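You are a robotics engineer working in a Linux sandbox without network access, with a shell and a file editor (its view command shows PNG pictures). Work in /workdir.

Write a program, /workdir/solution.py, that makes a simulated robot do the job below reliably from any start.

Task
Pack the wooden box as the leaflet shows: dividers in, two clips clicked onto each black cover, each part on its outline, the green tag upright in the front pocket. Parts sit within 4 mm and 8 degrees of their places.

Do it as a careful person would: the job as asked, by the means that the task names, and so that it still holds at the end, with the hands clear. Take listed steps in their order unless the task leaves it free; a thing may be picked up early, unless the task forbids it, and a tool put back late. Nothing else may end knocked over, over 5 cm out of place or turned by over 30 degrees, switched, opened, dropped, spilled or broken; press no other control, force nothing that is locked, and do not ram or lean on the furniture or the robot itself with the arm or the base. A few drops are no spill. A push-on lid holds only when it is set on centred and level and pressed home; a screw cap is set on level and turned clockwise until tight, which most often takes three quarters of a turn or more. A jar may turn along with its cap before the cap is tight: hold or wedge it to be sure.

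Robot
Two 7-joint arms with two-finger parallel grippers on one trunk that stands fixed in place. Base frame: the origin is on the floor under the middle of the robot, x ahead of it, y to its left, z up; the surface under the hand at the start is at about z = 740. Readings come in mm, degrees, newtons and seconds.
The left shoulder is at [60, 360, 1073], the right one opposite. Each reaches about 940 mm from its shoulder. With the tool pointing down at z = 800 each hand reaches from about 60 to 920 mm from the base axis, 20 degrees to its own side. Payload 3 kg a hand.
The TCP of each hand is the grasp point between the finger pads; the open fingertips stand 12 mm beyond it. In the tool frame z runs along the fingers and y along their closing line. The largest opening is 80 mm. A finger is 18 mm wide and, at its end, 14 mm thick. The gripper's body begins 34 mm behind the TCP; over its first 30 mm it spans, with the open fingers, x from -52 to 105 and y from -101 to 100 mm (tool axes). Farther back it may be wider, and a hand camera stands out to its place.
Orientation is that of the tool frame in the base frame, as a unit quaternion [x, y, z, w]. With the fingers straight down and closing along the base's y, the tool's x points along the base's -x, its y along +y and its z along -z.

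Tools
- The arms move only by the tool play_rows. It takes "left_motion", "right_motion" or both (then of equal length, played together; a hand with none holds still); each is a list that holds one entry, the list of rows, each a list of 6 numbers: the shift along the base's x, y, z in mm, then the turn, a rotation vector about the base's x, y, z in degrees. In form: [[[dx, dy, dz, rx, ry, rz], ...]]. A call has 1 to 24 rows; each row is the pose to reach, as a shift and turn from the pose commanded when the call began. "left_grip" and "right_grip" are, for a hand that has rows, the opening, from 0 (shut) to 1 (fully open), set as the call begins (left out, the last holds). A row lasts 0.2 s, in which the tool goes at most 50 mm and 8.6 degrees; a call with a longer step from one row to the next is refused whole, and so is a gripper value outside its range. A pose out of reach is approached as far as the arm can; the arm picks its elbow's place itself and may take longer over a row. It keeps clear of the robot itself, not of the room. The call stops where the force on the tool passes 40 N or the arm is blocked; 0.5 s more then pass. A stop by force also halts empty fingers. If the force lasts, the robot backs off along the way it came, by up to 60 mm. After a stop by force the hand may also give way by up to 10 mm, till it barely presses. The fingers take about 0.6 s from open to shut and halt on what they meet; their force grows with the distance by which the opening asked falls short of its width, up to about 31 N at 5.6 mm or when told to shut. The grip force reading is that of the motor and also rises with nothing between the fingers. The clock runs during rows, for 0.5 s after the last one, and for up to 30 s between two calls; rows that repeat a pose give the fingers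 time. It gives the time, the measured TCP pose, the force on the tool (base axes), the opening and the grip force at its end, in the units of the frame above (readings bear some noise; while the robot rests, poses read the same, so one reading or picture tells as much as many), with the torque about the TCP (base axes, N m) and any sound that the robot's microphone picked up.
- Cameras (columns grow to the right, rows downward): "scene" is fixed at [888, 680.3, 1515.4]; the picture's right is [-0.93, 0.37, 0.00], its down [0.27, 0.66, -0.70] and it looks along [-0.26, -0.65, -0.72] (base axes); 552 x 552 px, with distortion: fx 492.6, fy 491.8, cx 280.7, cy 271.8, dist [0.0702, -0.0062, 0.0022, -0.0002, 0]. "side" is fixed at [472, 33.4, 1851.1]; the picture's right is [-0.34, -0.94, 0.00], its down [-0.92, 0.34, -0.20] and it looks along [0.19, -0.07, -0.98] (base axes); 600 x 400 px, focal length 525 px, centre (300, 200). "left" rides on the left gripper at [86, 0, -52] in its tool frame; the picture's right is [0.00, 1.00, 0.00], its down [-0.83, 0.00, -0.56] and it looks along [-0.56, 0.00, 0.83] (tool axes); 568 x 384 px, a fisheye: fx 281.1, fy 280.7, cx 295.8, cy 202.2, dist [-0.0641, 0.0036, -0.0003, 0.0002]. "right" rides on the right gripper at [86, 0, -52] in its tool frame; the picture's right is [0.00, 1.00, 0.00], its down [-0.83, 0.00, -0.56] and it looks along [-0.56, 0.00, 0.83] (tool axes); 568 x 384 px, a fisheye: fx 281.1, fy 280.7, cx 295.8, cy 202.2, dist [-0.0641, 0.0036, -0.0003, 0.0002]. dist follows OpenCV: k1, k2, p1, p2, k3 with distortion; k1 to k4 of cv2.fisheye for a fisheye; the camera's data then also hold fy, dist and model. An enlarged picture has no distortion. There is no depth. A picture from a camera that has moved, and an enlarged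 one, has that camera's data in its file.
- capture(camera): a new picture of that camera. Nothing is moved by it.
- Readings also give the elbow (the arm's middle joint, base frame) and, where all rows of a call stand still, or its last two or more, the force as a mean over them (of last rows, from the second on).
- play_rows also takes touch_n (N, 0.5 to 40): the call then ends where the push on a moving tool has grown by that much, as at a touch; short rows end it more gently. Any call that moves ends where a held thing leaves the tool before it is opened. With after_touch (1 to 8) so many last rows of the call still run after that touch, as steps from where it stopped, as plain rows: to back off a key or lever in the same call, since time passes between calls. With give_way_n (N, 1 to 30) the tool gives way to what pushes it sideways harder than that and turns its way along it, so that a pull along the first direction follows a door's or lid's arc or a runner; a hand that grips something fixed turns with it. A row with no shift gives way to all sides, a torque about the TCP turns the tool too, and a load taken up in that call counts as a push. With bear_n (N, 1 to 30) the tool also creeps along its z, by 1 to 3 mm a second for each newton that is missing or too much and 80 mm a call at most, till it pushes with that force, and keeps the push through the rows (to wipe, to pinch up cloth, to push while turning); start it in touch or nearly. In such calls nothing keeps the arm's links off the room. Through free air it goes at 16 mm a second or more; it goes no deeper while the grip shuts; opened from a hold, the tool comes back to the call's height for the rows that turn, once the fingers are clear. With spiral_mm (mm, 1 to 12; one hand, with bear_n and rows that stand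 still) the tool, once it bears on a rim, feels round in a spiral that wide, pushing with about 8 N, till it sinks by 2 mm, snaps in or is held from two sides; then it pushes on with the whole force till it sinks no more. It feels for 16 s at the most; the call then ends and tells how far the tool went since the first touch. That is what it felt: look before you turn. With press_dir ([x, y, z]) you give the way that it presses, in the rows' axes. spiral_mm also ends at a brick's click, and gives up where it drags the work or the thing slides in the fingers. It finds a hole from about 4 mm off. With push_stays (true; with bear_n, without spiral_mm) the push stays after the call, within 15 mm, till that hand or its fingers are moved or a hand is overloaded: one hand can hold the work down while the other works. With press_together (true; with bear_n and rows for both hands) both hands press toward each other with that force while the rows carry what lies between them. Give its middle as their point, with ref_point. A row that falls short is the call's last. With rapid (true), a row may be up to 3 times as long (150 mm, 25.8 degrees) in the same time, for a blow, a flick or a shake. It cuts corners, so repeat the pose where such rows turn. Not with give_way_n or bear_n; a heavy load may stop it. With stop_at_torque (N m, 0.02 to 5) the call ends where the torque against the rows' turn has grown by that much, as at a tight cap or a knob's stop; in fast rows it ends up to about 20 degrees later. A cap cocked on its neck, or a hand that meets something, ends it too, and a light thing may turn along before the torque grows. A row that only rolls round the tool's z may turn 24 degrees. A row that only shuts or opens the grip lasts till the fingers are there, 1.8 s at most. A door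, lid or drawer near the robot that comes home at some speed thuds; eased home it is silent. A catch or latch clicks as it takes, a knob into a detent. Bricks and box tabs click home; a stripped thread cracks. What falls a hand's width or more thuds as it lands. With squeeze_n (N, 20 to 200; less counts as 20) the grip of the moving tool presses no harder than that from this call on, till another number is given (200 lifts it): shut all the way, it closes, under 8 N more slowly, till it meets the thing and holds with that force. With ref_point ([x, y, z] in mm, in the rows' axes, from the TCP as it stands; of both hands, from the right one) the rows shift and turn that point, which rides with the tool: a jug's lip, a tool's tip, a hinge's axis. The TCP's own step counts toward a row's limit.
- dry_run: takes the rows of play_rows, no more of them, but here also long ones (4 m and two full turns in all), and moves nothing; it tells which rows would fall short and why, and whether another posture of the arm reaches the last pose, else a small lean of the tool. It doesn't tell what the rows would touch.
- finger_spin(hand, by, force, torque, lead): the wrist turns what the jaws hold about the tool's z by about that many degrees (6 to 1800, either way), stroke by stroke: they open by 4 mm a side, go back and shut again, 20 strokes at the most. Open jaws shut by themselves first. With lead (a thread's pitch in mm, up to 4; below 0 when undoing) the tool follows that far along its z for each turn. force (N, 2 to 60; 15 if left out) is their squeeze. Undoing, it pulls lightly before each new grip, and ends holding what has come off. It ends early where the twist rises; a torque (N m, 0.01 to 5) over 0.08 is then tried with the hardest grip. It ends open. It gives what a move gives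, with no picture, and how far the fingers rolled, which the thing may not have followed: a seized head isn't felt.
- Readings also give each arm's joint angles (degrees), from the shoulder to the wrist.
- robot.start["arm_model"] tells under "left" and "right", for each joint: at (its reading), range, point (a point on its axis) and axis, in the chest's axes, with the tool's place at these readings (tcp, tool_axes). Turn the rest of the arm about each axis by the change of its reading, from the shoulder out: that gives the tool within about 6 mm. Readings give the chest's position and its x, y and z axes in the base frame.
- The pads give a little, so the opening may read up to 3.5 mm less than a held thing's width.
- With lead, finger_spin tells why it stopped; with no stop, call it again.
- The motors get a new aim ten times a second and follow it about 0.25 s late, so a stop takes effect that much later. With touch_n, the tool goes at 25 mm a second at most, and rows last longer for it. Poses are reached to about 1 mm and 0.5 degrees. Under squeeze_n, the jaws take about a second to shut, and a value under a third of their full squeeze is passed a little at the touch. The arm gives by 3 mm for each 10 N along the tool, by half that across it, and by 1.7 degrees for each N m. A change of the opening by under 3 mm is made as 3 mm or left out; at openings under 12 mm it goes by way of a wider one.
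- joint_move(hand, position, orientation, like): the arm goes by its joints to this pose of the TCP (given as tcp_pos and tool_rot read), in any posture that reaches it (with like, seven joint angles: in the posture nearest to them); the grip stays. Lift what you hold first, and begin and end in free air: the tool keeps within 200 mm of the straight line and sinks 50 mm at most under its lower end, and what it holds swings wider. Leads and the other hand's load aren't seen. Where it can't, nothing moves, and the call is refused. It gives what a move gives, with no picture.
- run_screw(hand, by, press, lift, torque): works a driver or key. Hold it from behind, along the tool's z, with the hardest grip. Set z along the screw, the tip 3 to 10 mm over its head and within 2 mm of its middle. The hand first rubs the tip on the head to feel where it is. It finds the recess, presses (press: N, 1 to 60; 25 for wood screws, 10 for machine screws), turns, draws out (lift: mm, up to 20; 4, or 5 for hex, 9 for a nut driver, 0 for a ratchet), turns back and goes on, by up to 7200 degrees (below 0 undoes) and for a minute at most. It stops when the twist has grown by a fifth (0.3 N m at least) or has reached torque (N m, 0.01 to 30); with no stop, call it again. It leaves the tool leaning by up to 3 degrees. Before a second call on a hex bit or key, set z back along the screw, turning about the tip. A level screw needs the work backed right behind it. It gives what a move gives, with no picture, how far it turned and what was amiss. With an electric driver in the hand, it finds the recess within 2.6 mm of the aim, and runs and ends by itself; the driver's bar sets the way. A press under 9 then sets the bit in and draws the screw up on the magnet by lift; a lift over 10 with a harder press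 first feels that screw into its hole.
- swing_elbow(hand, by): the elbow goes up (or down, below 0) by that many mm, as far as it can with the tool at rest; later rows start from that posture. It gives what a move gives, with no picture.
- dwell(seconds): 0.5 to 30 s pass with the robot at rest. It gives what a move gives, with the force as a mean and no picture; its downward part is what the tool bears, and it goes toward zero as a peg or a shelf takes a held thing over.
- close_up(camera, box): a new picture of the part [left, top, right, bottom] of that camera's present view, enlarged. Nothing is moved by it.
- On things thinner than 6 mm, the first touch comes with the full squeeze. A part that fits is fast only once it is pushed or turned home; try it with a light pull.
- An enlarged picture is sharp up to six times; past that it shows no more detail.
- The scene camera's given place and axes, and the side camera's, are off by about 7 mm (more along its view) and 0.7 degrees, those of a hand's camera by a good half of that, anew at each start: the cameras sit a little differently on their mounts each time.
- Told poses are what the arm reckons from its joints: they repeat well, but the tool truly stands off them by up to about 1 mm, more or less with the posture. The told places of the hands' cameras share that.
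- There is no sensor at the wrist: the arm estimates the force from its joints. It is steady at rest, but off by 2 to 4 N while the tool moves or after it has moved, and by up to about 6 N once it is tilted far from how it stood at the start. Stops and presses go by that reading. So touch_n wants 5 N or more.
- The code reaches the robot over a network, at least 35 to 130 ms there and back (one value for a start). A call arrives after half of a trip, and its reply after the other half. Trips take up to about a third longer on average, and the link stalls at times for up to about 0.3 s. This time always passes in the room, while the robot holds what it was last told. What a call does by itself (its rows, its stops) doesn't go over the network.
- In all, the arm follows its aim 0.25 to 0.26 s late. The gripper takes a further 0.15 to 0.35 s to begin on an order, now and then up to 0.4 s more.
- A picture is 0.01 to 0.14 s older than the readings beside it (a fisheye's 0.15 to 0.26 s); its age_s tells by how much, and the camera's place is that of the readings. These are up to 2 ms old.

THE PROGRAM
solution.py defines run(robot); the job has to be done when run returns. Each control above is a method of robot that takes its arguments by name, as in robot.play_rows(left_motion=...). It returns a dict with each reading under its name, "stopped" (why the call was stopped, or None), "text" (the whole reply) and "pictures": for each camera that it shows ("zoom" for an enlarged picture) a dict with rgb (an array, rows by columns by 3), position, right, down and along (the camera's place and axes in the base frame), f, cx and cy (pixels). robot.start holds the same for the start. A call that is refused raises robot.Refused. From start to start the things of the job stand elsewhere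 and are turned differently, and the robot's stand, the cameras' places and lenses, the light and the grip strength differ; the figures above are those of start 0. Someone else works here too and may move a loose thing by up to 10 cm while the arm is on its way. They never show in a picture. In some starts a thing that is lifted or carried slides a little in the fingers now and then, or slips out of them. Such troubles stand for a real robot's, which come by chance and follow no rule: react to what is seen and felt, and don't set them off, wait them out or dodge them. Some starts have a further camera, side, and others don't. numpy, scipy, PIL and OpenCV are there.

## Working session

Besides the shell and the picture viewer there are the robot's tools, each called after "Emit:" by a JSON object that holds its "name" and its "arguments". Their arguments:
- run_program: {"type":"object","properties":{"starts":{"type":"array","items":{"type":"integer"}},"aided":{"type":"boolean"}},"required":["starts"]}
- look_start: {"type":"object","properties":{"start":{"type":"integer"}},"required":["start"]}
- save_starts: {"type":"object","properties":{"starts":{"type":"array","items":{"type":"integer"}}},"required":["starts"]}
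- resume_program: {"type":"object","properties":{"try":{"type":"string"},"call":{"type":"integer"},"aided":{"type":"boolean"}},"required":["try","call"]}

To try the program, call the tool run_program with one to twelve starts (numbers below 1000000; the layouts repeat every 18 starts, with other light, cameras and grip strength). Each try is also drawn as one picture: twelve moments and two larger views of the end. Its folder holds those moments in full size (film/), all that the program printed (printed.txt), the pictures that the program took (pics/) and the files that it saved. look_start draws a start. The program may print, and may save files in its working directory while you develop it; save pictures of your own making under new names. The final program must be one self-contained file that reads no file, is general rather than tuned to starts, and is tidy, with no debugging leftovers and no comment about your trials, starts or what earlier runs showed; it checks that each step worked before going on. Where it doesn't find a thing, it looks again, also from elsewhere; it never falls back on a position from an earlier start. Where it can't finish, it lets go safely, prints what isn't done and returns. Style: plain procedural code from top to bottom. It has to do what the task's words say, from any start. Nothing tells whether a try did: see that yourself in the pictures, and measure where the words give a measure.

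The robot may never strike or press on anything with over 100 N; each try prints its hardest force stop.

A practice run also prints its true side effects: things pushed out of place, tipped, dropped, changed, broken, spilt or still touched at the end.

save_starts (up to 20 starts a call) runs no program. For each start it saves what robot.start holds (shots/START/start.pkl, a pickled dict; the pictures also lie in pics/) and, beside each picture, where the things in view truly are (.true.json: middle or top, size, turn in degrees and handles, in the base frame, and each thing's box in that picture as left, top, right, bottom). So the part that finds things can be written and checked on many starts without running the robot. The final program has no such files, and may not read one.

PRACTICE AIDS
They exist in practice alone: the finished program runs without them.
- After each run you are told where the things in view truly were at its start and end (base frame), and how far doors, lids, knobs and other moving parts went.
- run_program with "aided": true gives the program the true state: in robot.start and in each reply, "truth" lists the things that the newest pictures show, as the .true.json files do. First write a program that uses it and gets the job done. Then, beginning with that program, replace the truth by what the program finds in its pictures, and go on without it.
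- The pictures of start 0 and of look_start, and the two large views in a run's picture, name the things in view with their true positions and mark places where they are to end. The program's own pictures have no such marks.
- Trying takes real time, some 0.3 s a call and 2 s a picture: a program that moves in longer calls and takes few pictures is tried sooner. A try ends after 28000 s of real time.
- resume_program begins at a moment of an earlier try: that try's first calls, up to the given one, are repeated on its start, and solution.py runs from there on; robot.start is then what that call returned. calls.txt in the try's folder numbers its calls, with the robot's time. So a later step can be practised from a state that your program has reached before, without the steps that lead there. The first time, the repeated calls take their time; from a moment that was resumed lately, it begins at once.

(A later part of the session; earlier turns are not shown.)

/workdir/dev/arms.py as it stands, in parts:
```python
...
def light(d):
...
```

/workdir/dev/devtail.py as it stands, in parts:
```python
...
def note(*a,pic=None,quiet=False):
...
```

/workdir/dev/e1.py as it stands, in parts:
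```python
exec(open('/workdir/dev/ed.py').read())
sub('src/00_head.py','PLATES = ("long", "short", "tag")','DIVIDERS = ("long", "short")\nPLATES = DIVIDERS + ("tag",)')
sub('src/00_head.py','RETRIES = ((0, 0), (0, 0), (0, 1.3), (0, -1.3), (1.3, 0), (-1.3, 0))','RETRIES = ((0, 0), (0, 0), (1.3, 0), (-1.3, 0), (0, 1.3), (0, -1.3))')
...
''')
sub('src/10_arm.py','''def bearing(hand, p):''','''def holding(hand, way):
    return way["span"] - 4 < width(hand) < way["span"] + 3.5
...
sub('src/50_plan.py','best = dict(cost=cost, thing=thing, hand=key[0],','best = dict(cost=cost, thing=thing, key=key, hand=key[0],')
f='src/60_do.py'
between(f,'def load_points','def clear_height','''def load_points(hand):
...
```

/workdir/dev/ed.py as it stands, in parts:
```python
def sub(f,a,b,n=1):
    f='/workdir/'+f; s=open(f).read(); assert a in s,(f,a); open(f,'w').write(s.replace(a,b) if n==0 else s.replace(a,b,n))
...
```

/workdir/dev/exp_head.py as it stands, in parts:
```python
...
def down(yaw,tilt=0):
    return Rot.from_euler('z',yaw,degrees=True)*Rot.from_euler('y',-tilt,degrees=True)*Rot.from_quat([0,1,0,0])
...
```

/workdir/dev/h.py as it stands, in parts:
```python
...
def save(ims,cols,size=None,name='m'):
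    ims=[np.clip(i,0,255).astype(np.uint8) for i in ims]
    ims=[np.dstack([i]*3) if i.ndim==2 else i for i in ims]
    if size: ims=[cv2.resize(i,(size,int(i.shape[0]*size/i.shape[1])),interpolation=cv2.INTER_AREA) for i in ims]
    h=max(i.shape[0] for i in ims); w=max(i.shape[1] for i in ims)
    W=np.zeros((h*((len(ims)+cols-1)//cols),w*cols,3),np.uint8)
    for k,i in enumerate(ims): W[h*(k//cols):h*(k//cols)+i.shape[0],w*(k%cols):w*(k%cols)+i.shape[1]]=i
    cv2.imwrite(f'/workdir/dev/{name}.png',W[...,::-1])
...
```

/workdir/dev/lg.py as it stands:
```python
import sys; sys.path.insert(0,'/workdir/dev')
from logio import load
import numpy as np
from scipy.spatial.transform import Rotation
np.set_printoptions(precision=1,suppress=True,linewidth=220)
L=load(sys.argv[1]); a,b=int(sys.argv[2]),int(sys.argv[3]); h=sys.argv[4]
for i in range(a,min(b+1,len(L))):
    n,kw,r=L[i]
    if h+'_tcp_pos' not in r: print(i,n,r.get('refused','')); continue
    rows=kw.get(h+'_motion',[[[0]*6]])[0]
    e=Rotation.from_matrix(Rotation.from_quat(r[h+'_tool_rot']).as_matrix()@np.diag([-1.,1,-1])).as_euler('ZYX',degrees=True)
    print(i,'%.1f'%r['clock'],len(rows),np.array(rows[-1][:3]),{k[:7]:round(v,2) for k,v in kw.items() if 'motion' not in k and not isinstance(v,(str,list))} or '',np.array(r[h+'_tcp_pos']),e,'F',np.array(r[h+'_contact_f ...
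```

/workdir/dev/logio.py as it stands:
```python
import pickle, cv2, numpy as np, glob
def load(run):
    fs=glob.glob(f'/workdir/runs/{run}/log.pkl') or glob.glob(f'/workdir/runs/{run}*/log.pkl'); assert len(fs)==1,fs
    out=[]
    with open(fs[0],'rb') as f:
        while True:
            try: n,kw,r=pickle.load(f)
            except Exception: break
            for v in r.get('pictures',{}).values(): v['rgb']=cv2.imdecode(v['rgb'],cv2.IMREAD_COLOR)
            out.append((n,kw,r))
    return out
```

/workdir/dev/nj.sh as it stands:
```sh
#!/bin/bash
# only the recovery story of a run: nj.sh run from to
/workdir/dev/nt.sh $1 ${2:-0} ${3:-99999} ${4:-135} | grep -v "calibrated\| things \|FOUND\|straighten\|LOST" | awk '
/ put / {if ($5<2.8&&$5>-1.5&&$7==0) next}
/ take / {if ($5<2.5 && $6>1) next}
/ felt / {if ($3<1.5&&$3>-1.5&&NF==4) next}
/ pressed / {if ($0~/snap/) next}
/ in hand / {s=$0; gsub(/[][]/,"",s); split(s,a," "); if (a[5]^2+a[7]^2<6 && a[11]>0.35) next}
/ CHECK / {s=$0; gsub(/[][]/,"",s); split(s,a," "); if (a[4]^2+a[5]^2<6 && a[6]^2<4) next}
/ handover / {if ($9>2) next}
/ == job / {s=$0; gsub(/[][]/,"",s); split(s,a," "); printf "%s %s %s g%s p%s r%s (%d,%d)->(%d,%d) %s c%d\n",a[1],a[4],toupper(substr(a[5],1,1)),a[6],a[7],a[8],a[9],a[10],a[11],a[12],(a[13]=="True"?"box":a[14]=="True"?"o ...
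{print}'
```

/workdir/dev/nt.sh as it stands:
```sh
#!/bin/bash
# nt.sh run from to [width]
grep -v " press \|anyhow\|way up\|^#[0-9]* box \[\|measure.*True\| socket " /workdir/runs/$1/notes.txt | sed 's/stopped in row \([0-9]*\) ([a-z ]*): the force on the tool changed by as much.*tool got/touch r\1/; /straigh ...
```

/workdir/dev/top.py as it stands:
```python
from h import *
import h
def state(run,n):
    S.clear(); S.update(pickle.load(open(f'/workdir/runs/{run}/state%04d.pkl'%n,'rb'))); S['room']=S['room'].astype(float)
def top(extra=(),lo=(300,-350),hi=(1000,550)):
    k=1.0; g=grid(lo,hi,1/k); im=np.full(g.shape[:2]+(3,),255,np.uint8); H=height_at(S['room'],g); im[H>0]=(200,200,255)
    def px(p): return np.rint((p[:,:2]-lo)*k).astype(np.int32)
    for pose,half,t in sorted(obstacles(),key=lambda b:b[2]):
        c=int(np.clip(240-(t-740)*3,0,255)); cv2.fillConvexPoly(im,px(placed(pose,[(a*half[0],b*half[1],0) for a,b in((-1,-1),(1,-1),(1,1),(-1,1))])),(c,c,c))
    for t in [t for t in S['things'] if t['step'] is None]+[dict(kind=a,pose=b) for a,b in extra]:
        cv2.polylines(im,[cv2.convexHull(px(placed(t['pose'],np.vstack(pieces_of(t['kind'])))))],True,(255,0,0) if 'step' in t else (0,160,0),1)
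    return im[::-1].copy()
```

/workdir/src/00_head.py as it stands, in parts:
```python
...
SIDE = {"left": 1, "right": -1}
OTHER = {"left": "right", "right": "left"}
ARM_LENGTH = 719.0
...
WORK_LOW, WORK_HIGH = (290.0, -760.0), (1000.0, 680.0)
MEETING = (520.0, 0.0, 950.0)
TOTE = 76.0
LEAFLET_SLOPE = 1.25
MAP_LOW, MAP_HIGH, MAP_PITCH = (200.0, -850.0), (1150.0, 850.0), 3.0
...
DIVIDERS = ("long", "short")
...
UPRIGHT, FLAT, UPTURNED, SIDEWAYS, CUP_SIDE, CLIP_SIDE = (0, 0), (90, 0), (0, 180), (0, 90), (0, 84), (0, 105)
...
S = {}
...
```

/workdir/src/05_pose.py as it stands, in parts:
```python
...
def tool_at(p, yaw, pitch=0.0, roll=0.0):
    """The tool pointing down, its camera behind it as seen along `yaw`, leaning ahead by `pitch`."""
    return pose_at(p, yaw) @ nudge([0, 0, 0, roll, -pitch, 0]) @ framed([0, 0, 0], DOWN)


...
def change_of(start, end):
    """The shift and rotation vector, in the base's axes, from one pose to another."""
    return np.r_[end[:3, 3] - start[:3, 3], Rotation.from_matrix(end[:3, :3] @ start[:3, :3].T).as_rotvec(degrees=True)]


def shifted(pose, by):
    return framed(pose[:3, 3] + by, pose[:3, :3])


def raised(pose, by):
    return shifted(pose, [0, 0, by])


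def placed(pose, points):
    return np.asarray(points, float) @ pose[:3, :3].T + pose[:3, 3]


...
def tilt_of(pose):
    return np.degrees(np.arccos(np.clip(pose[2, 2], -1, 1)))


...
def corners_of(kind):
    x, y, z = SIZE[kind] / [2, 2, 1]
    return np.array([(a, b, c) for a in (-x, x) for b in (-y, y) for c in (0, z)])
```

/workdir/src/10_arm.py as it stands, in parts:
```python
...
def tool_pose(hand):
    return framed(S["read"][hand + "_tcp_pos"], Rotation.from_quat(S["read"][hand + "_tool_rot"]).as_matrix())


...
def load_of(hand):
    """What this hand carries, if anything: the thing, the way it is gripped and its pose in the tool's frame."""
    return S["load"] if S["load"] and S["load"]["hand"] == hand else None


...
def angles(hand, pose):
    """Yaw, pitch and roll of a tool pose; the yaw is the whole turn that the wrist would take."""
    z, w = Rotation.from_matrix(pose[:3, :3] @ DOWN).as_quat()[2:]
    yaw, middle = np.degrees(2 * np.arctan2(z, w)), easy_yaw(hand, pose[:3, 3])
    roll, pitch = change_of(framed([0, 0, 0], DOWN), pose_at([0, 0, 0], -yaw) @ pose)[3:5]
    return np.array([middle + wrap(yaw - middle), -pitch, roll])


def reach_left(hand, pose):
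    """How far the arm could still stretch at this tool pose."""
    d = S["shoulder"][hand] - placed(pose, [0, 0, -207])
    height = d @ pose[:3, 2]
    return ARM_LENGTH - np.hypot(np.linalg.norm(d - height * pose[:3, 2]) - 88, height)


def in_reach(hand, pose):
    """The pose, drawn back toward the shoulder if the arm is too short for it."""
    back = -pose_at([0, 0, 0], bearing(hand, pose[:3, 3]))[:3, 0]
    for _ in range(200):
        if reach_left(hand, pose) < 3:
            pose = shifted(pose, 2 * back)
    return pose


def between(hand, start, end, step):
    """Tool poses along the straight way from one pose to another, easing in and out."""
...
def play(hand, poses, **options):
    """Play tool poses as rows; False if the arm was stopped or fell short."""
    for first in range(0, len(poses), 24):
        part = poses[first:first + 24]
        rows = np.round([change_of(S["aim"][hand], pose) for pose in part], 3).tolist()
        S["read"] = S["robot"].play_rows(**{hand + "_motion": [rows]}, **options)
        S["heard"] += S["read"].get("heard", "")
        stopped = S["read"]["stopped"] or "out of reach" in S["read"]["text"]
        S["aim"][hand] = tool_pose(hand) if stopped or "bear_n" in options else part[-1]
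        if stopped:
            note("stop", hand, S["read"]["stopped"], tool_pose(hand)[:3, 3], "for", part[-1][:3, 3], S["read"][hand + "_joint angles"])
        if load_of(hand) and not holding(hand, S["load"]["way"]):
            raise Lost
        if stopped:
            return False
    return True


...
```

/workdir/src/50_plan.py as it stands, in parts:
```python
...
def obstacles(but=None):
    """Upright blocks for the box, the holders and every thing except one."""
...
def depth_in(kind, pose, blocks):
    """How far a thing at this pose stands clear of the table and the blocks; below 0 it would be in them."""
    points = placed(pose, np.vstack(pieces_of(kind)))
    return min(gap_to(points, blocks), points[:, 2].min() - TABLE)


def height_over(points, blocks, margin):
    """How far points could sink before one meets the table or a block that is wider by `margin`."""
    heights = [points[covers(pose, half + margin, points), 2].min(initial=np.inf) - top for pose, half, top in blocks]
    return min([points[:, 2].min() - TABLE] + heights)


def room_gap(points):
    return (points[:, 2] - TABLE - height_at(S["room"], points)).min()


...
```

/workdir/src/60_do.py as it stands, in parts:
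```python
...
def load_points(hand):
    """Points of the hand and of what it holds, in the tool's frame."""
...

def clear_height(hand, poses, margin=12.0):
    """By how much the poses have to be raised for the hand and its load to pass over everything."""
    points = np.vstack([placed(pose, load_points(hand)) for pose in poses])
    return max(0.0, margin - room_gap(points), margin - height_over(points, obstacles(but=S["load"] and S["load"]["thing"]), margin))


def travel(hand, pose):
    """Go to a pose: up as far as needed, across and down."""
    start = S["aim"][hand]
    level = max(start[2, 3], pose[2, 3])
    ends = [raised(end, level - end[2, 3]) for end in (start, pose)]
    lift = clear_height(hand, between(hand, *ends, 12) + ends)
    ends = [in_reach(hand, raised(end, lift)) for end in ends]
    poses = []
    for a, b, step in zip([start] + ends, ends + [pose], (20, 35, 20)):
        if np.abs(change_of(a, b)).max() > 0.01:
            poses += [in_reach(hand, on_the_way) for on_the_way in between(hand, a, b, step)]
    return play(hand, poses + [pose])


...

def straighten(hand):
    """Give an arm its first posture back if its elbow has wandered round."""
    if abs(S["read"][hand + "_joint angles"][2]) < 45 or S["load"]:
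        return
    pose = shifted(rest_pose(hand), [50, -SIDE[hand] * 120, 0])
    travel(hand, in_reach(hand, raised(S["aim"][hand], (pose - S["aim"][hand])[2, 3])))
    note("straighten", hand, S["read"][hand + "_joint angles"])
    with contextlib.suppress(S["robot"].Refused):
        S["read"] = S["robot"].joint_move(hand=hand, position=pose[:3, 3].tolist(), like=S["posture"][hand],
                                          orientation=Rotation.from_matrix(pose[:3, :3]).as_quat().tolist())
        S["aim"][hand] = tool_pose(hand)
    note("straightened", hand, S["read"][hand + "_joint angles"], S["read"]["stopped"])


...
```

```bash
cd /workdir && cat dev/h.py | head -30; cat > /tmp/a.py <<'E'
import sys; sys.path.insert(0,'/workdir/dev')
from arms import light
from top import *
import glob,os
rows=[]
for d in sorted(glob.glob('/workdir/runs/022*'))+['/workdir/runs/021_start15']:
    state(os.path.basename(d),int(sorted(glob.glob(d+'/state*'))[0][-8:-4]))
    L=light(d)
    for i,(n,kw,r) in enumerate(L):
        if 'left_tcp_pos' not in r: continue
        S['read']=r
        for hh in SIDE:
            if hh+'_motion' in kw and r[hh+'_joint angles'][3]<36:
                rows.append((r[hh+'_joint angles'][3],reach_left(hh,tool_pose(hh)),*angles(hh,tool_pose(hh))[1:],*r[hh+'_joint angles'][4:6],'stretched' in r['text'],S['shoulder'][hh][2]))
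a=np.array(rows); a=a[np.argsort(a[:,0])]
np.set_printoptions(precision=1,suppress=True,linewidth=200); print(len(a)); print(a[::max(1,len(a)//25)]); print(a[a[:,6]>0])
E
python /tmp/a.py
```

```text
import sys,glob,time
sys.path.insert(0,'/workdir/dev')
from logio import load
import numpy as np
np.set_printoptions(precision=2,suppress=True,linewidth=200)
for f in sorted(glob.glob('/workdir/src/*.py')): exec(compile(open(f).read(),f,'exec'))
def init(L):
    st=L[0][2]
    S.clear()
    S.update(read=st,aim={},heard='',box=None,things=[],rack=[],stand=[],load=None,lens={h:st['pictures'][h] for h in SIDE},shoulder={h:np.array(st['arm_model'][h]['point'][0])+st['chest position'] for h in SIDE})
    S['told mount']={h:np.linalg.inv(tool_pose(h))@told_camera(st['pictures'][h]) for h in SIDE}
    S['mount']={h:m.copy() for h,m in S['told mount'].items()}
def views(run):
    L=load(run); init(L); V=[]
    for i,(n,kw,r) in enumerate(L):
        if 'left_tcp_pos' in r: S['read']=r
        if n in('capture','close_up') and kw['camera'] in SIDE:
            v=view_of(kw['camera'],r['pictures']['zoom' if n=='close_up' else kw['camera']]); v['call']=i; v['kw']=kw; v['truth']=r.get('truth'); v['width']=width(kw['camera']); V.append(v)
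    return L,V
def truth(run):
    import json
    s=int(run.split('start')[1])%18; T={}
    for f in glob.glob(f'/workdir/shots/{s}/pics/*.true.json'):
        for t in json.load(open(f))['things']: T[(t['name'],tuple(t['centre']))]=t
    return list(T.values())
def save(ims,cols,size=None,name='m'):
    ims=[np.clip(i,0,255).astype(np.uint8) for i in ims]
    ims=[np.dstack([i]*3) if i.ndim==2 else i for i in ims]
    if size: ims=[cv2.resize(i,(size,int(i.shape[0]*size/i.shape[1])),interpolation=cv2.INTER_AREA) for i in ims]
    h=max(i.shape[0] for i in ims); w=max(i.shape[1] for i in ims)
17
[[  22.7   -0.     0.   -13.7    0.4   81.6    1.  1073.2]
 [  22.9    0.1   -0.1  -13.8   -0.5   85.1    0.  1073.2]
 [  22.9   -0.1   -0.1  -13.8   -0.5   85.     1.  1073.2]
 [  24.2   -0.2    0.1  -13.6   -0.1   83.8    1.  1073.2]
 [  24.5   -0.3    0.4  -14.1   -4.8   84.1    0.  1073.2]
 [  24.7   -0.5    3.6   -0.2   -4.2   77.8    1.  1073. ]
 [  24.9   -0.6   -0.1  -13.8   -0.1   84.1    0.  1073.2]
 [  25.4   -0.5   -0.2  -13.9   -2.3   84.1    0.  1073.2]
 [  25.4   -0.4   -0.2  -13.9   -2.3   84.1    1.  1073.2]
 [  27.4   -0.5    0.2  -13.7   -0.7   80.8    1.  1073.2]
 [  28.1   -0.7    0.2  -14.2   -0.3   82.6    0.  1073.2]
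 [  29.5   -0.4   -0.2  -13.8   -4.8   82.2    0.  1073.2]
 [  32.1    0.5    5.    -0.5   -1.3   73.3    1.  1073. ]
 [  32.5    0.6    0.3  -13.6   -0.7   78.4    1.  1073.2]
 [  34.2    1.1   -5.4   -0.1    3.7   90.7    0.  1073. ]
 [  35.4    1.9   -0.1    0.6   -8.7   76.5    0.  1073.1]
 [  35.5    2.2   -0.3   -0.1   22.2   80.9    0.  1073. ]]
[[  22.7   -0.     0.   -13.7    0.4   81.6    1.  1073.2]
 [  22.9   -0.1   -0.1  -13.8   -0.5   85.     1.  1073.2]
 [  24.2   -0.2    0.1  -13.6   -0.1   83.8    1.  1073.2]
 [  24.7   -0.5    3.6   -0.2   -4.2   77.8    1.  1073. ]
 [  25.4   -0.4   -0.2  -13.9   -2.3   84.1    1.  1073.2]
 [  27.4   -0.5    0.2  -13.7   -0.7   80.8    1.  1073.2]
 [  32.1    0.5    5.    -0.5   -1.3   73.3    1.  1073. ]
 [  32.5    0.6    0.3  -13.6   -0.7   78.4    1.  1073.2]]
```

```bash
cd /workdir && dev/nj.sh 022_start152 100 300 | head -30; dev/nj.sh 022_start150 60 260 | head -30; ls runs/022_start152/state* runs/022_start150/state* | head -20 | xargs -n1 basename | tr '\n' ' '; cat > /tmp/a.py <<'E'
import sys; sys.path.insert(0,'/workdir/dev')
from top import *
ims=[]
state('022_start152',210); ims.append(top(lo=(350,-350),hi=(1000,400)))
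print([(t['kind'],t['pose'][:3,3].round(),tilt_of(t['pose']).round()) for t in S['things'] if t['kind'] in DIVIDERS])
state('022_start150',74); ims.append(top(lo=(350,-350),hi=(1000,400)))
save(ims,2,500)
E
python /tmp/a.py
```

```text
#128 short L g10 p0 r0 (689,228)->(695,130) over c71
#161 put short right 6.30 5.90 0
#183 short L g0 p0 r0 (696,132)->(685,-88) box c9
#192 stop left stopped in row 4 (left hand): the held thing left the tool; the commanded pose is now the measured one [664.1 120.0 856.
#237 things
#275 things
#74 == drag long left [-100.4 -0.0 0.0] [748.5 261.4 795.7] [-160.5 29.4 0.0]
#82 felt -24.41 43.71 0.00
#103 long R g4 p0 r0 (593,300)->(744,281) over c86
#106 stop right None [475.3 231.0 1039.6] for [476.4 250.8 1040.0]
#108 stop right None [475.4 231.1 1039.7] for [481.4 301.4 788.8]
#109 stop right None [475.6 230.9 1037.4] for [480.4 290.3 811.7]
#110 stop right None [475.6 231.0 1037.6] for [479.5 278.3 856.8]
#111 stop right None [475.6 231.0 1037.5] for [479.5 278.4 856.8]
#112 stop right None [475.6 231.0 1037.5] for [479.5 278.4 856.8]
#113 stop right None [475.6 231.0 1037.5] for [476.7 242.2 992.1]
#114 stop right None [475.6 231.0 1037.5] for [476.1 236.6 1014.8]
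#114 take long right 279.12 58.00 0.20
#116 stop right None [475.9 231.7 1041.2] for [471.1 236.2 1097.1]
#118 stop right None [475.9 231.7 1041.2] for [473.7 243.9 990.0]
#135 long R g2 p0 r0 (593,300)->(744,281) over c83
#138 stop right None [460.3 241.1 1039.9] for [458.5 263.1 1040.0]
#140 stop right None [460.2 241.6 1039.7] for [457.0 305.8 786.1]
#141 stop right None [460.2 241.6 1039.7] for [457.6 293.8 817.4]
#142 stop right None [460.2 241.6 1039.7] for [458.1 283.6 860.9]
#143 stop right None [460.2 241.6 1039.7] for [458.1 283.6 860.9]
#144 stop right None [460.2 241.6 1039.7] for [458.1 283.6 860.9]
#145 stop right None [460.2 242.0 1039.0] for [459.8 251.7 994.1]
#146 stop right None [460.3 242.0 1039.0] for [460.0 247.0 1016.2]
#146 take long right 283.31 58.00 0.00
#148 stop right None [458.7 241.6 1049.4] for [455.7 246.1 1098.7]
#150 stop right None [459.0 241.3 1049.8] for [473.9 243.9 990.0]
#167 long L g7 p0 r0 (592,301)->(499,268) aside c130
#179 take long left -1.92 0.00 4.10
#225 things
#246 long L g0 p0 r0 (711,325)->(733,58) box c7
state0046.pkl state0074.pkl state0103.pkl state0135.pkl state0167.pkl state0198.pkl state0246.pkl state0274.pkl state0302.pkl state0330.pkl state0374.pkl state0404.pkl state0432.pkl state0460.pkl state0488.pkl state0516.pkl state0560.pkl state0589.pkl state0617.pkl state0661.pkl [('long', array([640., -74., 750.]), np.float64(0.0)), ('short', array([700.,  49., 742.]), np.float64(90.0)), ('short', array([594., -61., 750.]), np.float64(0.0))]
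```

View /workdir/dev/m.png

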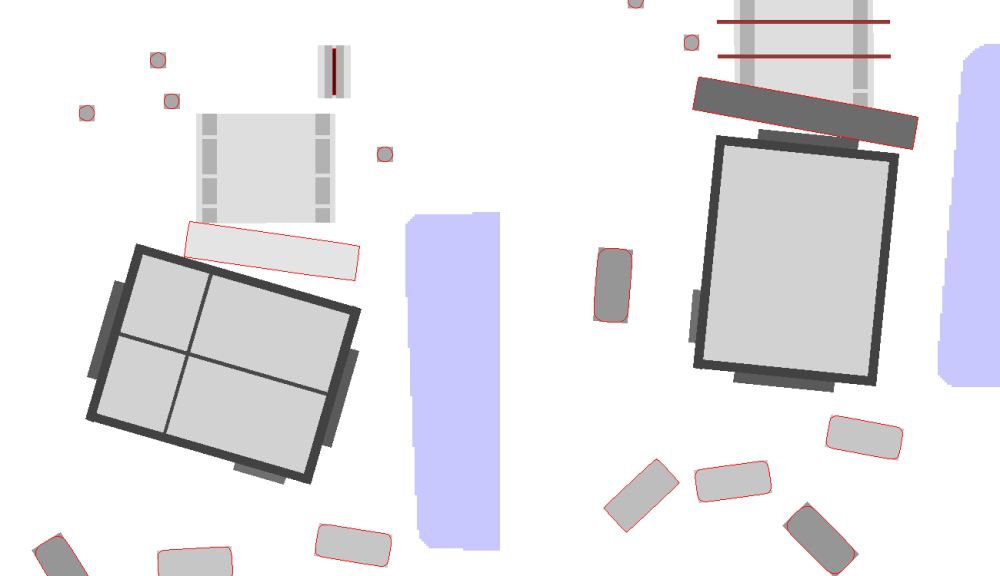

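```bash
cd /workdir && dev/nt.sh 022_start150 150 200 150 | grep -v "anyhow\|way up\|stop" | head -12; python dev/lg.py 022_start150 170 181 left | cut -c1-150; ls runs/022_start150 | grep "^o01[5-9]"; cat dev/mont.py
```

```text
#167 FOUND long 0.88 [588.2 278.6 757.4] 84.34
#167 == job long left 7 0 0 [592.9 301.0] [499.9 268.5] False False 130.46
#168 straighten left [69.3, 4.6, -64.7, 121.2, 5.2, 56.5, 57.6]
#169 straightened left [1.8, -7.1, 2.8, 129.7, 1.2, 67.4, 3.9] None
#179 take long left -1.92 0.00 4.10
#198 FOUND long 0.80 [586.0 250.3 758.5] 123.02
170 507.5 2 [0. 0. 0.] {'left_gr': 1.0} [ 519.9  320.2 1039.8] [ 0.  10.1  0.1] F [-0.2 -1.  -0.6] w 79.6  
171 511.3 16 [  38.4  -34.2 -214.1]  [558.3 286.  825.8] [-11.2  -5.3  -5.5] F [ 1.1 -2.7 -1.2] w 79.6  
172 512.7 2 [0. 0. 0.] {'left_gr': 0.72} [558.3 286.  825.9] [-11.2  -5.3  -5.5] F [ 1.1 -2.6 -1. ] w 57.6  
173 514.1 4 [ -0.7   1.2 -29.6]  [557.5 286.6 796.5] [-11.2  -5.3  -5.5] F [ 1.6 -2.   1.2] w 57.6  
174 515.2 3 [  0.   0. -20.]  [557.7 287.3 776.2] [-11.2  -5.3  -5.5] F [ 1.7 -1.5  0.3] w 57.6  
175 516.2 2 [-0.3 -0.3  0.3]  [557.2 286.4 776.6] [-11.2  -5.1  -5.8] F [ 1.6 -1.5  0.3] w 57.6  
176 517.2 2 [ 0.2  0.6 -0.1]  [557.9 287.1 776.7] [-11.2  -5.1  -5.8] F [ 1.5 -1.3  0.6] w 57.6  
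177 518.2 2 [-0.5 -0.1 -0.2]  [557.3 287.1 776.2] [-11.2  -5.7  -5.7] F [ 1.1 -2.1 -0.6] w 57.6  
178 520.4 8 [  1.   -1.5 -12.1] {'touch_n': 8} [558.1 285.9 764.2] [-11.8  -5.3  -5.6] F [ 2.7 -1.1 -0.1] w 57.6  
179 522.1 2 [0. 0. 0.] {'left_gr': 0.0} [558.5 285.6 766.5] [-11.7  -5.   -5.6] F [ 2.3 -2.4  4.1] w 0.0  
180 524.1 2 [0. 0. 0.] {'left_gr': 0.72} [558.1 285.7 766.7] [-11.7  -5.   -5.7] F [ 1.6 -2.2  0. ] w 57.9  
181 526.3 8 [-4.2  6.9 59.5]  [554.  292.7 824. ] [-11.7  -5.   -5.7] F [ 2.9 -0.8  0.1] w 57.9  
o0155_box.jpg
o0167_FOUND.jpg
o0188_box.jpg
o0198_FOUND.jpg
import sys
from PIL import Image, ImageDraw
# usage: mont.py cols size rot files...
cols=int(sys.argv[1]); size=int(sys.argv[2]); rot=int(sys.argv[3]); fs=sys.argv[4:]
ims=[Image.open(f).convert('RGB').rotate(rot) for f in fs]
ims=[i.resize((size,int(i.height*size/i.width)),Image.LANCZOS) for i in ims]
h=max(i.height for i in ims)
W=Image.new('RGB',(size*cols,h*((len(ims)+cols-1)//cols)))
for k,i in enumerate(ims):
    ImageDraw.Draw(i).text((3,3),fs[k].split('/')[-1],fill=(255,255,0))
    W.paste(i,(size*(k%cols),h*(k//cols)))
W.save('/workdir/dev/m.png')
```

```bash
cd /workdir && ls runs/022_start150/pics | grep -E "^0*(179|178|166|164|162)_" ; python dev/mont.py 2 500 0 runs/022_start150/o0167_FOUND.jpg runs/022_start150/o0198_FOUND.jpg; cat > /tmp/a.py <<'E'
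import sys; sys.path.insert(0,'/workdir/dev')
from top import *
state('022_start150',167); t=[t for t in S['things'] if t['kind']=='long'][0]
print(placed(t['pose'],corners_of('long')).round(1)); print([s[:3,3].round() for s in S['rack']], depth_in('long',t['pose'],obstacles(but=t)))
E
python /tmp/a.py
```

```text
162_zoom.json
162_zoom.png
179_right.json
179_right.png
[[451.5 329.2 740. ]
 [442.1 284.4 744.5]
 [451.2 329.6 744. ]
 [441.8 284.8 748.5]
 [734.6 272.4 766.4]
 [725.2 227.6 770.9]
 [734.4 272.9 770.3]
 [725.  228.1 774.9]]
[array([745., 281., 746.]), array([745., 326., 746.]), array([744., 371., 746.])] -0.5576272436791214
```

View /workdir/dev/m.png

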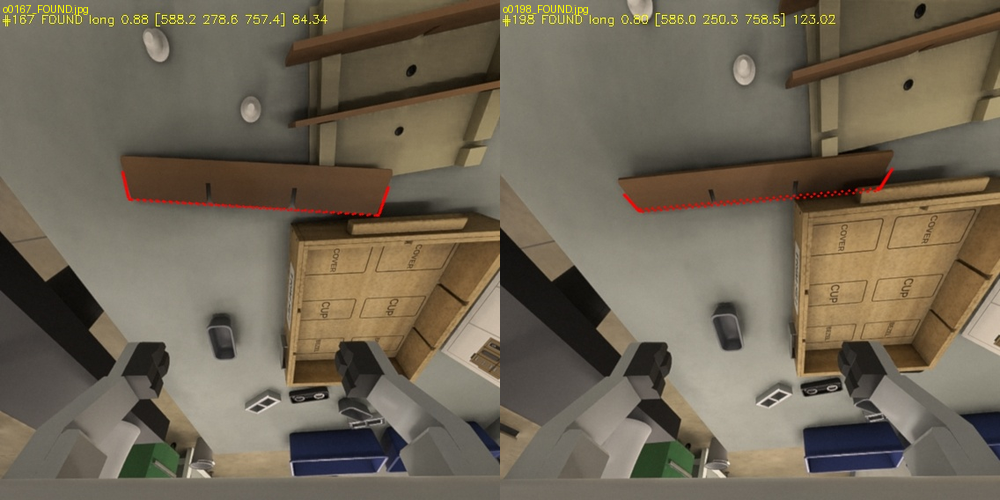

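```bash
cd /workdir && dev/nt.sh 022_start146 60 131 150 | grep -v "anyhow\|way up" | tail -8; python dev/lg.py 022_start146 108 120 right | cut -c1-140; cat > solution.py <<'E'
def run(robot):
    for c in ('left','right','scene'):
        r=robot.capture(camera=c)
    print([t for t in r['truth'] if 'long' in t['name']])
    print({k:v for k,v in robot.start.items() if 'tcp' in k or 'rot' in k or 'width' in k})
E
```

```text
#74 FOUND long 0.92 [695.7 213.4 762.2] 90.00
#74 == drag long left [-97.4 -0.0 0.0] [697.1 224.3 776.2] [-5.7 17.2 0.0]
#82 felt 0.03 24.17 -1.20
#102 FOUND long 0.93 [691.1 226.0 762.3] 90.00
#102 == job long right 2 0 0 [696.1 248.5] [694.0 230.7] False True 94.05
#114 take long right -1.96 44.90 1.00
#130 handover [0.1 1.8 -3.5 -0.3 0.1 0.6] 0.00 [-3.7, 5.3, 2.8]
108 306.2 3 [  0.    0.  -29.5]  [561.3 255.  803.9] [167.1   0.1   0.1] F [ 1.3 -0.7  0.4] w 58.0  
109 307.3 3 [  0.   0. -20.]  [561.1 255.2 783.6] [167.1   0.1   0.1] F [ 0.3 -1.1  1.1] w 58.0  
110 308.3 2 [ 0.2 -0.1  0.7]  [561.  254.9 784.8] [167.6  -0.4  -0.1] F [ 0.3 -0.8  0.7] w 58.0  
111 309.2 2 [ 0.3  0.2 -0.5]  [561.6 255.6 783.8] [167.6   0.1   0.1] F [ 0.5 -0.8  0.9] w 58.0  
112 310.2 2 [-0.3 -0.5  0.5]  [561.3 254.8 784.8] [167.1   0.1   0.1] F [-0.5 -1.4  0.3] w 58.0  
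113 312.3 8 [  0.    0.3 -13. ] {'touch_n': 8} [561.1 255.2 771.8] [167.1  -0.4  -0.1] F [0.3 0.5 2.4] w 58.0  
114 314.1 2 [0. 0. 0.] {'right_g': 0.0} [561.1 255.1 771.3] [167.1  -0.5  -0.1] F [-0.4  0.9  1. ] w 44.9  
115 315.9 6 [ 0.  0. 25.]  [561.5 255.2 796.1] [167.1  -0.5  -0.1] F [ 0.   0.5 -1.8] w 44.9  
116 321.4 24 [  15.1 -293.5  153.2]  [576.3 -38.2 949.1] [66.3  0.1 -0.1] F [0.7 0.8 0.2] w 44.9  
117 324.3 11 [   9.9 -191.6    0. ]  [ 586.7 -229.8  950.1] [-0.2 -0.1  0. ] F [ 0.3 -0.9 -0.2] w 44.9  
118 327.4 13 [  0.  218.5  -3.4]  [586.4 -11.2 946.5] [-0.3 -0.  44.8] F [ 1.7 -3.5 -0.9] w 44.9  
119 328.4 2 [ 0.1 -0.3  0.1]  [586.8 -11.4 946.3] [ 0.3  0.  45.2] F [ 0.2 -3.4  0.9] w 44.9  
120 329.3 2 [-0.3 -0.1  0.3]  [586.  -12.2 946.3] [-0.3 -0.1 45.2] F [ 0.6 -4.1 -0.2] w 44.9  
```

Emit:
{"name": "resume_program", "arguments": {"try": "022_start146", "call": 127, "aided": true}}

```text
start 146: the program ran to its end; ended at 341 s after 3 calls; force stops 0; side effects: wb long is still touched; picture: runs/023_start146/film.png
truly, at the start (base frame, mm): wooden set box middle [657.0, 57.0, 769.0], turned 176.0 degrees; long divider middle [695.0, 230.0, 769.0], turned 0.0 degrees; short divider middle [695.0, 320.0, 769.0], turned 0.0 degrees; short divider middle [695.0, 275.0, 769.0], turned 0.0 degrees; black trim cover middle [572.0, -237.0, 747.0], turned -72.0 degrees; grey pull cup middle [606.0, -356.0, 755.0], turned -109.0 degrees; silver switch bezel middle [404.0, -42.0, 748.0], turned 8.0 degrees; black trim cover middle [713.0, -159.0, 747.0], turned -59.0 degrees; grey pull cup middle [648.0, -456.0, 755.0], turned 102.0 degrees; silver switch bezel middle [890.0, -404.0, 748.0], turned -147.0 degrees; green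 lot tag middle [785.0, 405.0, 778.0], turned -90.0 degrees; white cover clip middle [467.0, 342.0, 752.0], turned 176.0 degrees; white cover clip middle [561.0, 395.0, 752.0], turned -10.0 degrees; white cover clip middle [603.0, 416.0, 752.0], turned -77.0 degrees; white cover clip middle [671.0, 422.0, 752.0], turned -172.0 degrees; blue stock tote middle [670.0, 600.0, 777.0], turned -90.0 degrees
truly, at the end (base frame, mm): wooden set box middle [657.0, 57.0, 769.0], turned 176.0 degrees; long divider middle [456.0, 15.0, 920.0], turned 172.0 degrees; short divider middle [695.0, 320.0, 769.0], turned 0.0 degrees; short divider middle [695.0, 275.0, 769.0], turned -1.0 degrees; black trim cover middle [572.0, -237.0, 747.0], turned -72.0 degrees; grey pull cup middle [606.0, -356.0, 755.0], turned -109.0 degrees; silver switch bezel middle [404.0, -42.0, 748.0], turned 8.0 degrees; black trim cover middle [713.0, -159.0, 747.0], turned -59.0 degrees; grey pull cup middle [648.0, -456.0, 755.0], turned 102.0 degrees; silver switch bezel middle [890.0, -404.0, 748.0], turned -147.0 degrees; green lot tag middle [785.0, 405.0, 778.0], turned -90.0 degrees; white cover clip middle [467.0, 342.0, 752.0], turned 176.0 degrees; white cover clip middle [561.0, 395.0, 752.0], turned -10.0 degrees; white cover clip middle [603.0, 416.0, 752.0], turned -77.0 degrees; white cover clip middle [671.0, 422.0, 752.0], turned -172.0 degrees; leaflet middle [989.0, 54.0, 873.0], turned -100.0 degrees
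[{'name': 'long divider', 'centre': [456.0, 15.0, 920.0], 'size': [290.0, 4.0, 46.0], 'yaw': 172.0, 'tilt': 45, 'foot_top_z': [881.0, 959.0]}]
{'left_tcp_pos': [453.6, 43.4, 985.7], 'left_tool_rot': [-0.001, 0.925, -0.379, -0.001], 'left_width': 29.6, 'right_tcp_pos': [586.9, -11.2, 946.9], 'right_tool_rot': [-0.001, 0.925, 0.381, -0.001], 'right_width': 44.9}
```

```bash
cd /workdir && ls runs/023_start146/pics | head; python dev/mont.py 2 520 0 runs/023_start146/pics/*left.png runs/023_start146/pics/*right.png; for d in runs/01[6-9]* runs/02[0-2]*; do awk -v d=$(basename $d) '/== job/{j=$4" "$5" g"$6} /handover/{if(j~/long|short/) print d,j,$0}' $d/notes.txt; done | cut -c1-130
```

```text
154_left.json
154_left.png
155_right.json
155_right.png
156_scene.json
156_scene.png
019_start142 long right g12 #148 handover [0.0 0.2 -0.2 -0.1 -0.3 0.1] 3.20 [-0.6, 0.8, 1.0]
021_start0 long right g2 #101 handover [0.4 0.1 0.4 -0.6 0.3 0.2] 3.50 [0.5, 0.4, 0.8]
021_start0 short right g7 #225 handover [0.5 0.2 -0.1 0.0 0.4 -0.0] 3.30 [-1.3, -0.1, 1.3]
021_start3 long right g2 #139 handover [0.7 -0.1 0.6 -0.1 -0.0 -0.0] 3.30 [0.9, -1.6, 2.8]
021_start7 short right g11 #354 handover [-0.3 0.6 0.4 0.0 -0.1 0.0] 3.40 [1.5, -1.1, 3.4]
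022_start146 long right g2 #130 handover [0.1 1.8 -3.5 -0.3 0.1 0.6] 0.00 [-3.7, 5.3, 2.8]
022_start146 long right g12 #210 handover [0.2 0.4 0.4 0.3 -0.1 -0.5] 3.40 [-1.0, 2.9, 1.5]
022_start152 short left g10 #152 handover [-0.9 -0.3 -0.5 -0.0 0.2 -0.2] 3.30 [1.2, 0.3, 0.9]awk: fatal: cannot open file `runs/017_start0/notes.txt' for reading: No such file or directory
```

View /workdir/dev/m.png

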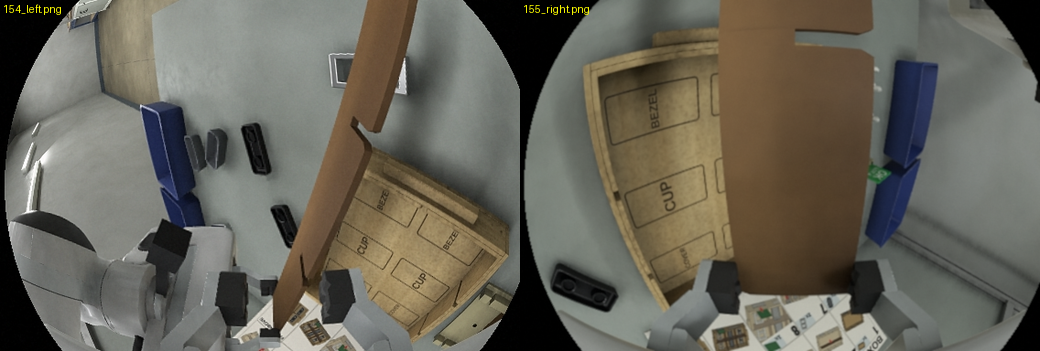

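```bash
cd /workdir && cat dev/ed.py; sed -n 1,60p src/30_fit.py | grep -n "def pieces_of" -A12; grep -n "^def align" -A42 src/30_fit.py; grep -n "^def look" -A16 src/20_see.py; grep -n "^def sees" -A16 src/20_see.py
```

```text
def sub(f,a,b,n=1):
    f='/workdir/'+f; s=open(f).read(); assert a in s,(f,a); open(f,'w').write(s.replace(a,b) if n==0 else s.replace(a,b,n))
def between(f,a,b,new):
    f='/workdir/'+f; s=open(f).read(); i=s.index(a); j=len(s) if b is None else s.index(b,i+1); open(f,'w').write(s[:i]+new+s[j:])
139:def align(kind, pose, views, spread, frame=None, mount_spread=np.zeros(6), search=True):
140-    """Move a pose by about `spread` (mm and degrees in `frame`) till the model lies on the pictures.
141-
142-    With `mount_spread` the camera's seat on the hand is fitted too. Gives the pose, the share of the
143-    visible edges that were found and the share of the model that was visible."""
144-    frame = pose if frame is None else frame
145-    hand, spread = views[0]["hand"], np.r_[spread, mount_spread]
146-    mount, scales, back = S["mount"][hand], np.diag(spread)[spread > 0], np.linalg.inv(frame) @ pose
147-
148-    def moved(x):
149-        S["mount"][hand] = mount @ nudge((x @ scales)[6:])
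150-        return frame @ nudge((x @ scales)[:6]) @ back
151-
152-    x, dice = np.zeros(len(scales)), np.random.default_rng(0).normal(size=(2000, len(scales)))
153-    for wide in (True, False, False, False)[0 if search else 1:]:
154-        slopes, strengths, total = [], [], 0
155-        for view in views:
156-            now = moved(x)
157-            edges = outline_edges(kind, within(now, eye(view))) if "marked" in view else edges_of(kind, now, eye(view))
158-            total += len(edges)
159-            edges = edges[sees(view, placed(now, edges[:, :3]))]
160-            if len(edges) == 0:
161-                continue
162-            points = placed(now, edges[:, :3])
163-            pixels = project(view, points)
164-            along = project(view, placed(now, edges[:, :3] + 0.05 * edges[:, 3:6])) - pixels
165-            across = along[:, ::-1] * [-1, 1] / (np.linalg.norm(along, axis=1)[:, None] + 1e-9)
166-            unit = np.maximum(1, view["f"] / np.linalg.norm(points - eye(view), axis=1) / 2.5)
167-            steps = 90 if wide else 8
168-            strengths.append(edge_strengths(view, pixels, across, edges[:, 6], unit, steps))
169-            shifts = [project(view, placed(moved(x + 0.01 * e), edges[:, :3])) - pixels for e in np.eye(len(x))]
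170-            slopes.append(np.einsum("kni,ni->nk", shifts, across) * 200 / unit[:, None])
171-        if sum(map(len, slopes)) < 8:
172-            return moved(0 * x), 0.0, 0.0
173-        slopes, strengths = np.vstack(slopes), np.vstack(strengths)
174-        scores, each = strengths / (strengths + 0.12), np.arange(len(slopes))
175-        if wide:
176-            typical, parents = np.median(np.linalg.norm(slopes, axis=1)), x[None]
177-            for share in (1, 0.3, 0.15, 0.07, 0.03):
178-                soft = ndimage.gaussian_filter1d(scores, max(0.5, share * typical / 10), axis=1)
179-                trials = np.vstack([parents, parents[np.arange(len(dice)) % len(parents)] + share * dice])
180-                index = np.clip(np.rint(trials @ slopes.T).astype(int) + steps, 0, 2 * steps)
181-                ranks = np.argsort(0.002 * (trials ** 2).sum(1) - soft[each, index].mean(1))
21:def look(hand, at=None, span=None):
22-    """Take a picture; with `at` and `span`, enlarged to that many mm round that point."""
23-    if at is None:
24-        return view_of(hand, S["robot"].capture(camera=hand)["pictures"][hand])
25-    whole = view_of(hand, S["lens"][hand])
26-    whole["tool"] = tool_pose(hand)
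27-    rows, columns = whole["rgb"].shape[:2]
28-    half = np.clip(whole["f"] * span / 2 / np.linalg.norm(eye(whole) - at), 40, rows / 2 - 2)
29-    middle = np.clip(project(whole, at), half + 1, np.array([columns, rows]) - half - 1)
30-    box = [int(v) for v in (*(middle - half), *(middle + half))]
31-    return view_of(hand, S["robot"].close_up(camera=hand, box=box)["pictures"]["zoom"])
32-
33-
34-def camera(view):
35-    return view["tool"] @ S["mount"][view["hand"]]
36-
37-
73:def sees(view, points):
74-    """Which points are in the picture and not behind the hand or the walls of the box."""
75-    rows, columns = view["rgb"].shape[:2]
76-    u = project(view, points)
77-    seen = (u > 4).all(-1) & (u < [columns - 5, rows - 5]).all(-1)
78-    q = within(camera(view), points)
79-    seen &= q[..., 2] > 0.5 * np.linalg.norm(q, axis=-1)
80-    start, ends = within(view["tool"], eye(view)), within(view["tool"], points[seen])
81-    clear = ~np.any([blocked(start, ends, low, high) for low, high in view["blocks"]], axis=0)
82-    if S["box"] is not None:
83-        start, ends = within(S["box"], eye(view)), within(S["box"], points[seen])
84-        share = np.clip((RIM - 3 - ends[:, 2]) / (start[2] - ends[:, 2]), 0, 1)
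85-        clear &= cell_of(ends) == cell_of(ends + (start - ends) * share[:, None])
86-    seen[seen] = clear
87-    return seen
88-
89-
```

```bash
cd /workdir && grep -n "def pieces_of" -A12 src/30_fit.py; grep -n "def outline_edges" -A22 src/30_fit.py; sed -n 1,20p src/20_see.py; cat > /tmp/a.py <<'E'
import sys; sys.path.insert(0,'/workdir/dev')
from top import *
L=load('023_start146')
state('022_start146',102); S['lens']=pickle.load(open('/workdir/runs/022_start146/lens.pkl','rb')) 
E
grep -n "pickle" dev/h.py | head -3; ls runs/023_start146 runs/023_start146/pics; cat runs/023_start146/pics/154_left.json | head -c 700
```

```text
74:def pieces_of(kind):
75-    """Points on the skin of each convex piece of a thing."""
76-    if kind in PLATES:
77-        return [lattice(corners_of(kind)[0], corners_of(kind)[-1], 8)]
78-    return [np.vstack([ring(*level, ANY, gap=2)[:, :3] for level in piece]) for piece in PIECES[kind]]
79-
80-
81-def outline_edges(kind, seen_from):
82-    """The outline of a thing from any side, with the notches of a divider."""
83-    axes = Rotation.align_vectors([seen_from], [[0, 0, 1]])[0].as_matrix()
84-
85-    def flat(points):
86-        rays = (points - seen_from) @ axes
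81:def outline_edges(kind, seen_from):
82-    """The outline of a thing from any side, with the notches of a divider."""
83-    axes = Rotation.align_vectors([seen_from], [[0, 0, 1]])[0].as_matrix()
84-
85-    def flat(points):
86-        rays = (points - seen_from) @ axes
87-        return (-np.linalg.norm(seen_from) * rays[:, :2] / rays[:, 2:]).astype(np.float32)
88-
89-    hulls = [piece[cv2.convexHull(flat(piece), returnPoints=False)[:, 0]] for piece in pieces_of(kind)]
90-    rows = []
91-    for hull in hulls:
92-        edges = strokes(np.vstack([hull, hull[:1]]), ANY, SIZE[kind].max() ** 0.5 / 3.5)
93-        others = [flat(other) for other in hulls if other is not hull]
94-        rows.append(edges[[all(cv2.pointPolygonTest(other, spot, True) < -0.3 for other in others) for spot in flat(edges[:, :3]).tolist()]])
95-    if abs(seen_from[1]) > np.hypot(seen_from[0], seen_from[2]):
96-        for x, low, high in NOTCHES.get(kind, []):
97-            side = 2.5 * np.sign(seen_from[1])
98-            rows += [strokes([(x + side, 0, low), (x + side, 0, high)], ANY, 2), strokes([(x - side, 0, high), (x - side, 0, low)], ANY, 2)]
99-    return np.vstack(rows)
100-
101-
102-def edges_of(kind, pose, seen_from):
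103-    """The edges, in its own frame, that a thing at this pose shows to an eye at `seen_from`."""

# ------------------------------------------------------------------ pictures

def told_camera(picture):
    u, _, v = np.linalg.svd(np.array([picture["right"], picture["down"], picture["along"]]).T)
    return framed(picture["position"], u @ v)


def view_of(hand, picture):
    """A picture with the pose of the tool that took it and the blocks (fingers, body) in its way."""
    axes = told_camera(picture)[:3, :3] @ S["told mount"][hand][:3, :3].T
    half = width(hand) / 2
    blocks = [((-28, -105, -80), (28, 105, -33))]
    for side in (-1, 1):
        for depth, near, far, low, high in ((10, 0, 16, -8, 13), (11, 3, 28, -24, -6), (13, 9, 45, -36, -18)):
            ys = sorted([side * (half + near), side * (half + far)])
            blocks.append(((-depth, ys[0], low), (depth, ys[1], high)))
    return dict(picture, hand=hand, tool=framed(tool_pose(hand)[:3, 3], axes), blocks=blocks, colour=picture["rgb"].astype(np.float32))


59:import pickle
64:        try: d=pickle.load(f)
runs/023_start146:
calls.txt
film
film.png
pics
printed.txt
solution.py

runs/023_start146/pics:
154_left.json
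154_left.png
155_right.json
155_right.png
156_scene.json
156_scene.png
{"position": [367.2, 79.6, 1024.0], "right": [-0.002, 0.7122, -0.702], "down": [0.8258, 0.3971, 0.4005], "along": [0.5639, -0.5789, -0.589], "f": 281.1, "cx": 295.8, "cy": 202.2, "fy": 280.7, "dist": [-0.0641, 0.0036, -0.0003, 0.0002], "model": "fisheye", "age_s": 0.222}
```

```bash
cd /workdir && cat > /tmp/e.py <<'E'
import sys; sys.path.insert(0,'/workdir/dev')
from ed import *
sub('src/00_head.py','MEETING = (520.0, 0.0, 950.0)\n','MEETING = (520.0, 0.0, 950.0)\nPARKED = {hand: np.array([430.0, side * 540.0, 1040.0]) for hand, side in SIDE.items()}\n')
between('src/10_arm.py','def reach_left','def in_reach','''def reach_left(hand, pose):
    """How far the arm could still go out at this tool pose before it is stretched or comes near the parked one."""
    wrist = placed(pose, [0, 0, -207])
    d = S["shoulder"][hand] - wrist
    height = d @ pose[:3, 2]
    return min(ARM_LENGTH - np.hypot(np.linalg.norm(d - height * pose[:3, 2]) - 88, height), np.linalg.norm((wrist - PARKED[OTHER[hand]])[:2]) - 285)


''')
sub('src/10_arm.py','''        if stopped:
            note("stop", hand''','''        if "other arm" in S["read"]["text"]:
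            S["aim"][OTHER[hand]] = tool_pose(OTHER[hand])
        if stopped:
            note("stop", hand''')
between('src/60_do.py','def clear_height','def straighten','''def clear_height(hand, poses):
    """By how much the poses have to be raised for the hand and its load to pass over everything."""
    load = load_of(hand)
    points, margin = np.vstack([placed(pose, load_points(hand)) for pose in poses]), 12.0
    if load and load["way"]["rest"] == FLAT:
        margin += abs(load["way"]["tips"][0]) / 3
    return max(0.0, margin - room_gap(points), margin - height_over(points, obstacles(but=load and load["thing"]), margin))


def travel(hand, pose):
    """Go to a pose, or as near as the arm reaches: up as far as needed, across and down. False if it didn't get there."""
    start, pose = S["aim"][hand], in_reach(hand, pose)
    level = max(start[2, 3], pose[2, 3])
    ends = [raised(end, level - end[2, 3]) for end in (start, pose)]
    lift = clear_height(hand, between(hand, *ends, 12) + ends)
    ends = [in_reach(hand, raised(end, lift)) for end in ends]
    poses = []
    for a, b, step in zip([start] + ends, ends + [pose], (20, 35, 20)):
        if np.abs(change_of(a, b)).max() > 0.01:
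            poses += [in_reach(hand, on_the_way) for on_the_way in between(hand, a, b, step)]
    return play(hand, poses + [pose]) or np.abs(change_of(tool_pose(hand), pose)).max() < 12


def rest_pose(hand):
    return tool_at(PARKED[hand], 0, -10)


''')
sub('src/60_do.py','pose = shifted(rest_pose(hand), [50, -SIDE[hand] * 120, 0])','pose = shifted(rest_pose(hand), [90, -SIDE[hand] * 220, 0])')
import re
f='/workdir/src/60_do.py'; s=open(f).read()
def strip(m): return 'travel(hand, '+m.group(1)+')'
s=re.sub(r'travel\(hand, in_reach\(hand, (.*)\)\)$',strip,s,flags=re.M); open(f,'w').write(s)
E
python /tmp/e.py; grep -n "travel(" src/60_do.py
```

```text
22:def travel(hand, pose):
45:    travel(hand, raised(S["aim"][hand], (pose - S["aim"][hand])[2, 3]))
59:        travel(other, rest_pose(other))
73:    travel(hand, pose)
101:        travel(hand, tool_at(middle + [0, 0, height], bearing(hand, middle) + by, -8))
180:        travel(hand, tool_at(spot, yaw))
316:        travel(hand, view_point(hand, kind, pose, on))
343:        travel(hand, raised(over, 20))
365:    travel(hand, raised(tool, 25))
378:    travel(hand, tool_at([tool[0, 3], SIDE[hand] * 230, MEETING[2]], angles(hand, tool)[0]))
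471:        travel(hand, shifted(over, placed(pose_at([0, 0, 0], yaw), [45, 0, 10 * attempt])))
514:            travel(hand, raised(tool_for(S["box"] @ seat), above))
535:    travel(hand, raised(tool_for(end), 60 if thing["kind"] in PLATES else 35))
550:    travel(hand, raised(top, 30))
573:        travel(hand, tool_at(over, yaw))
```

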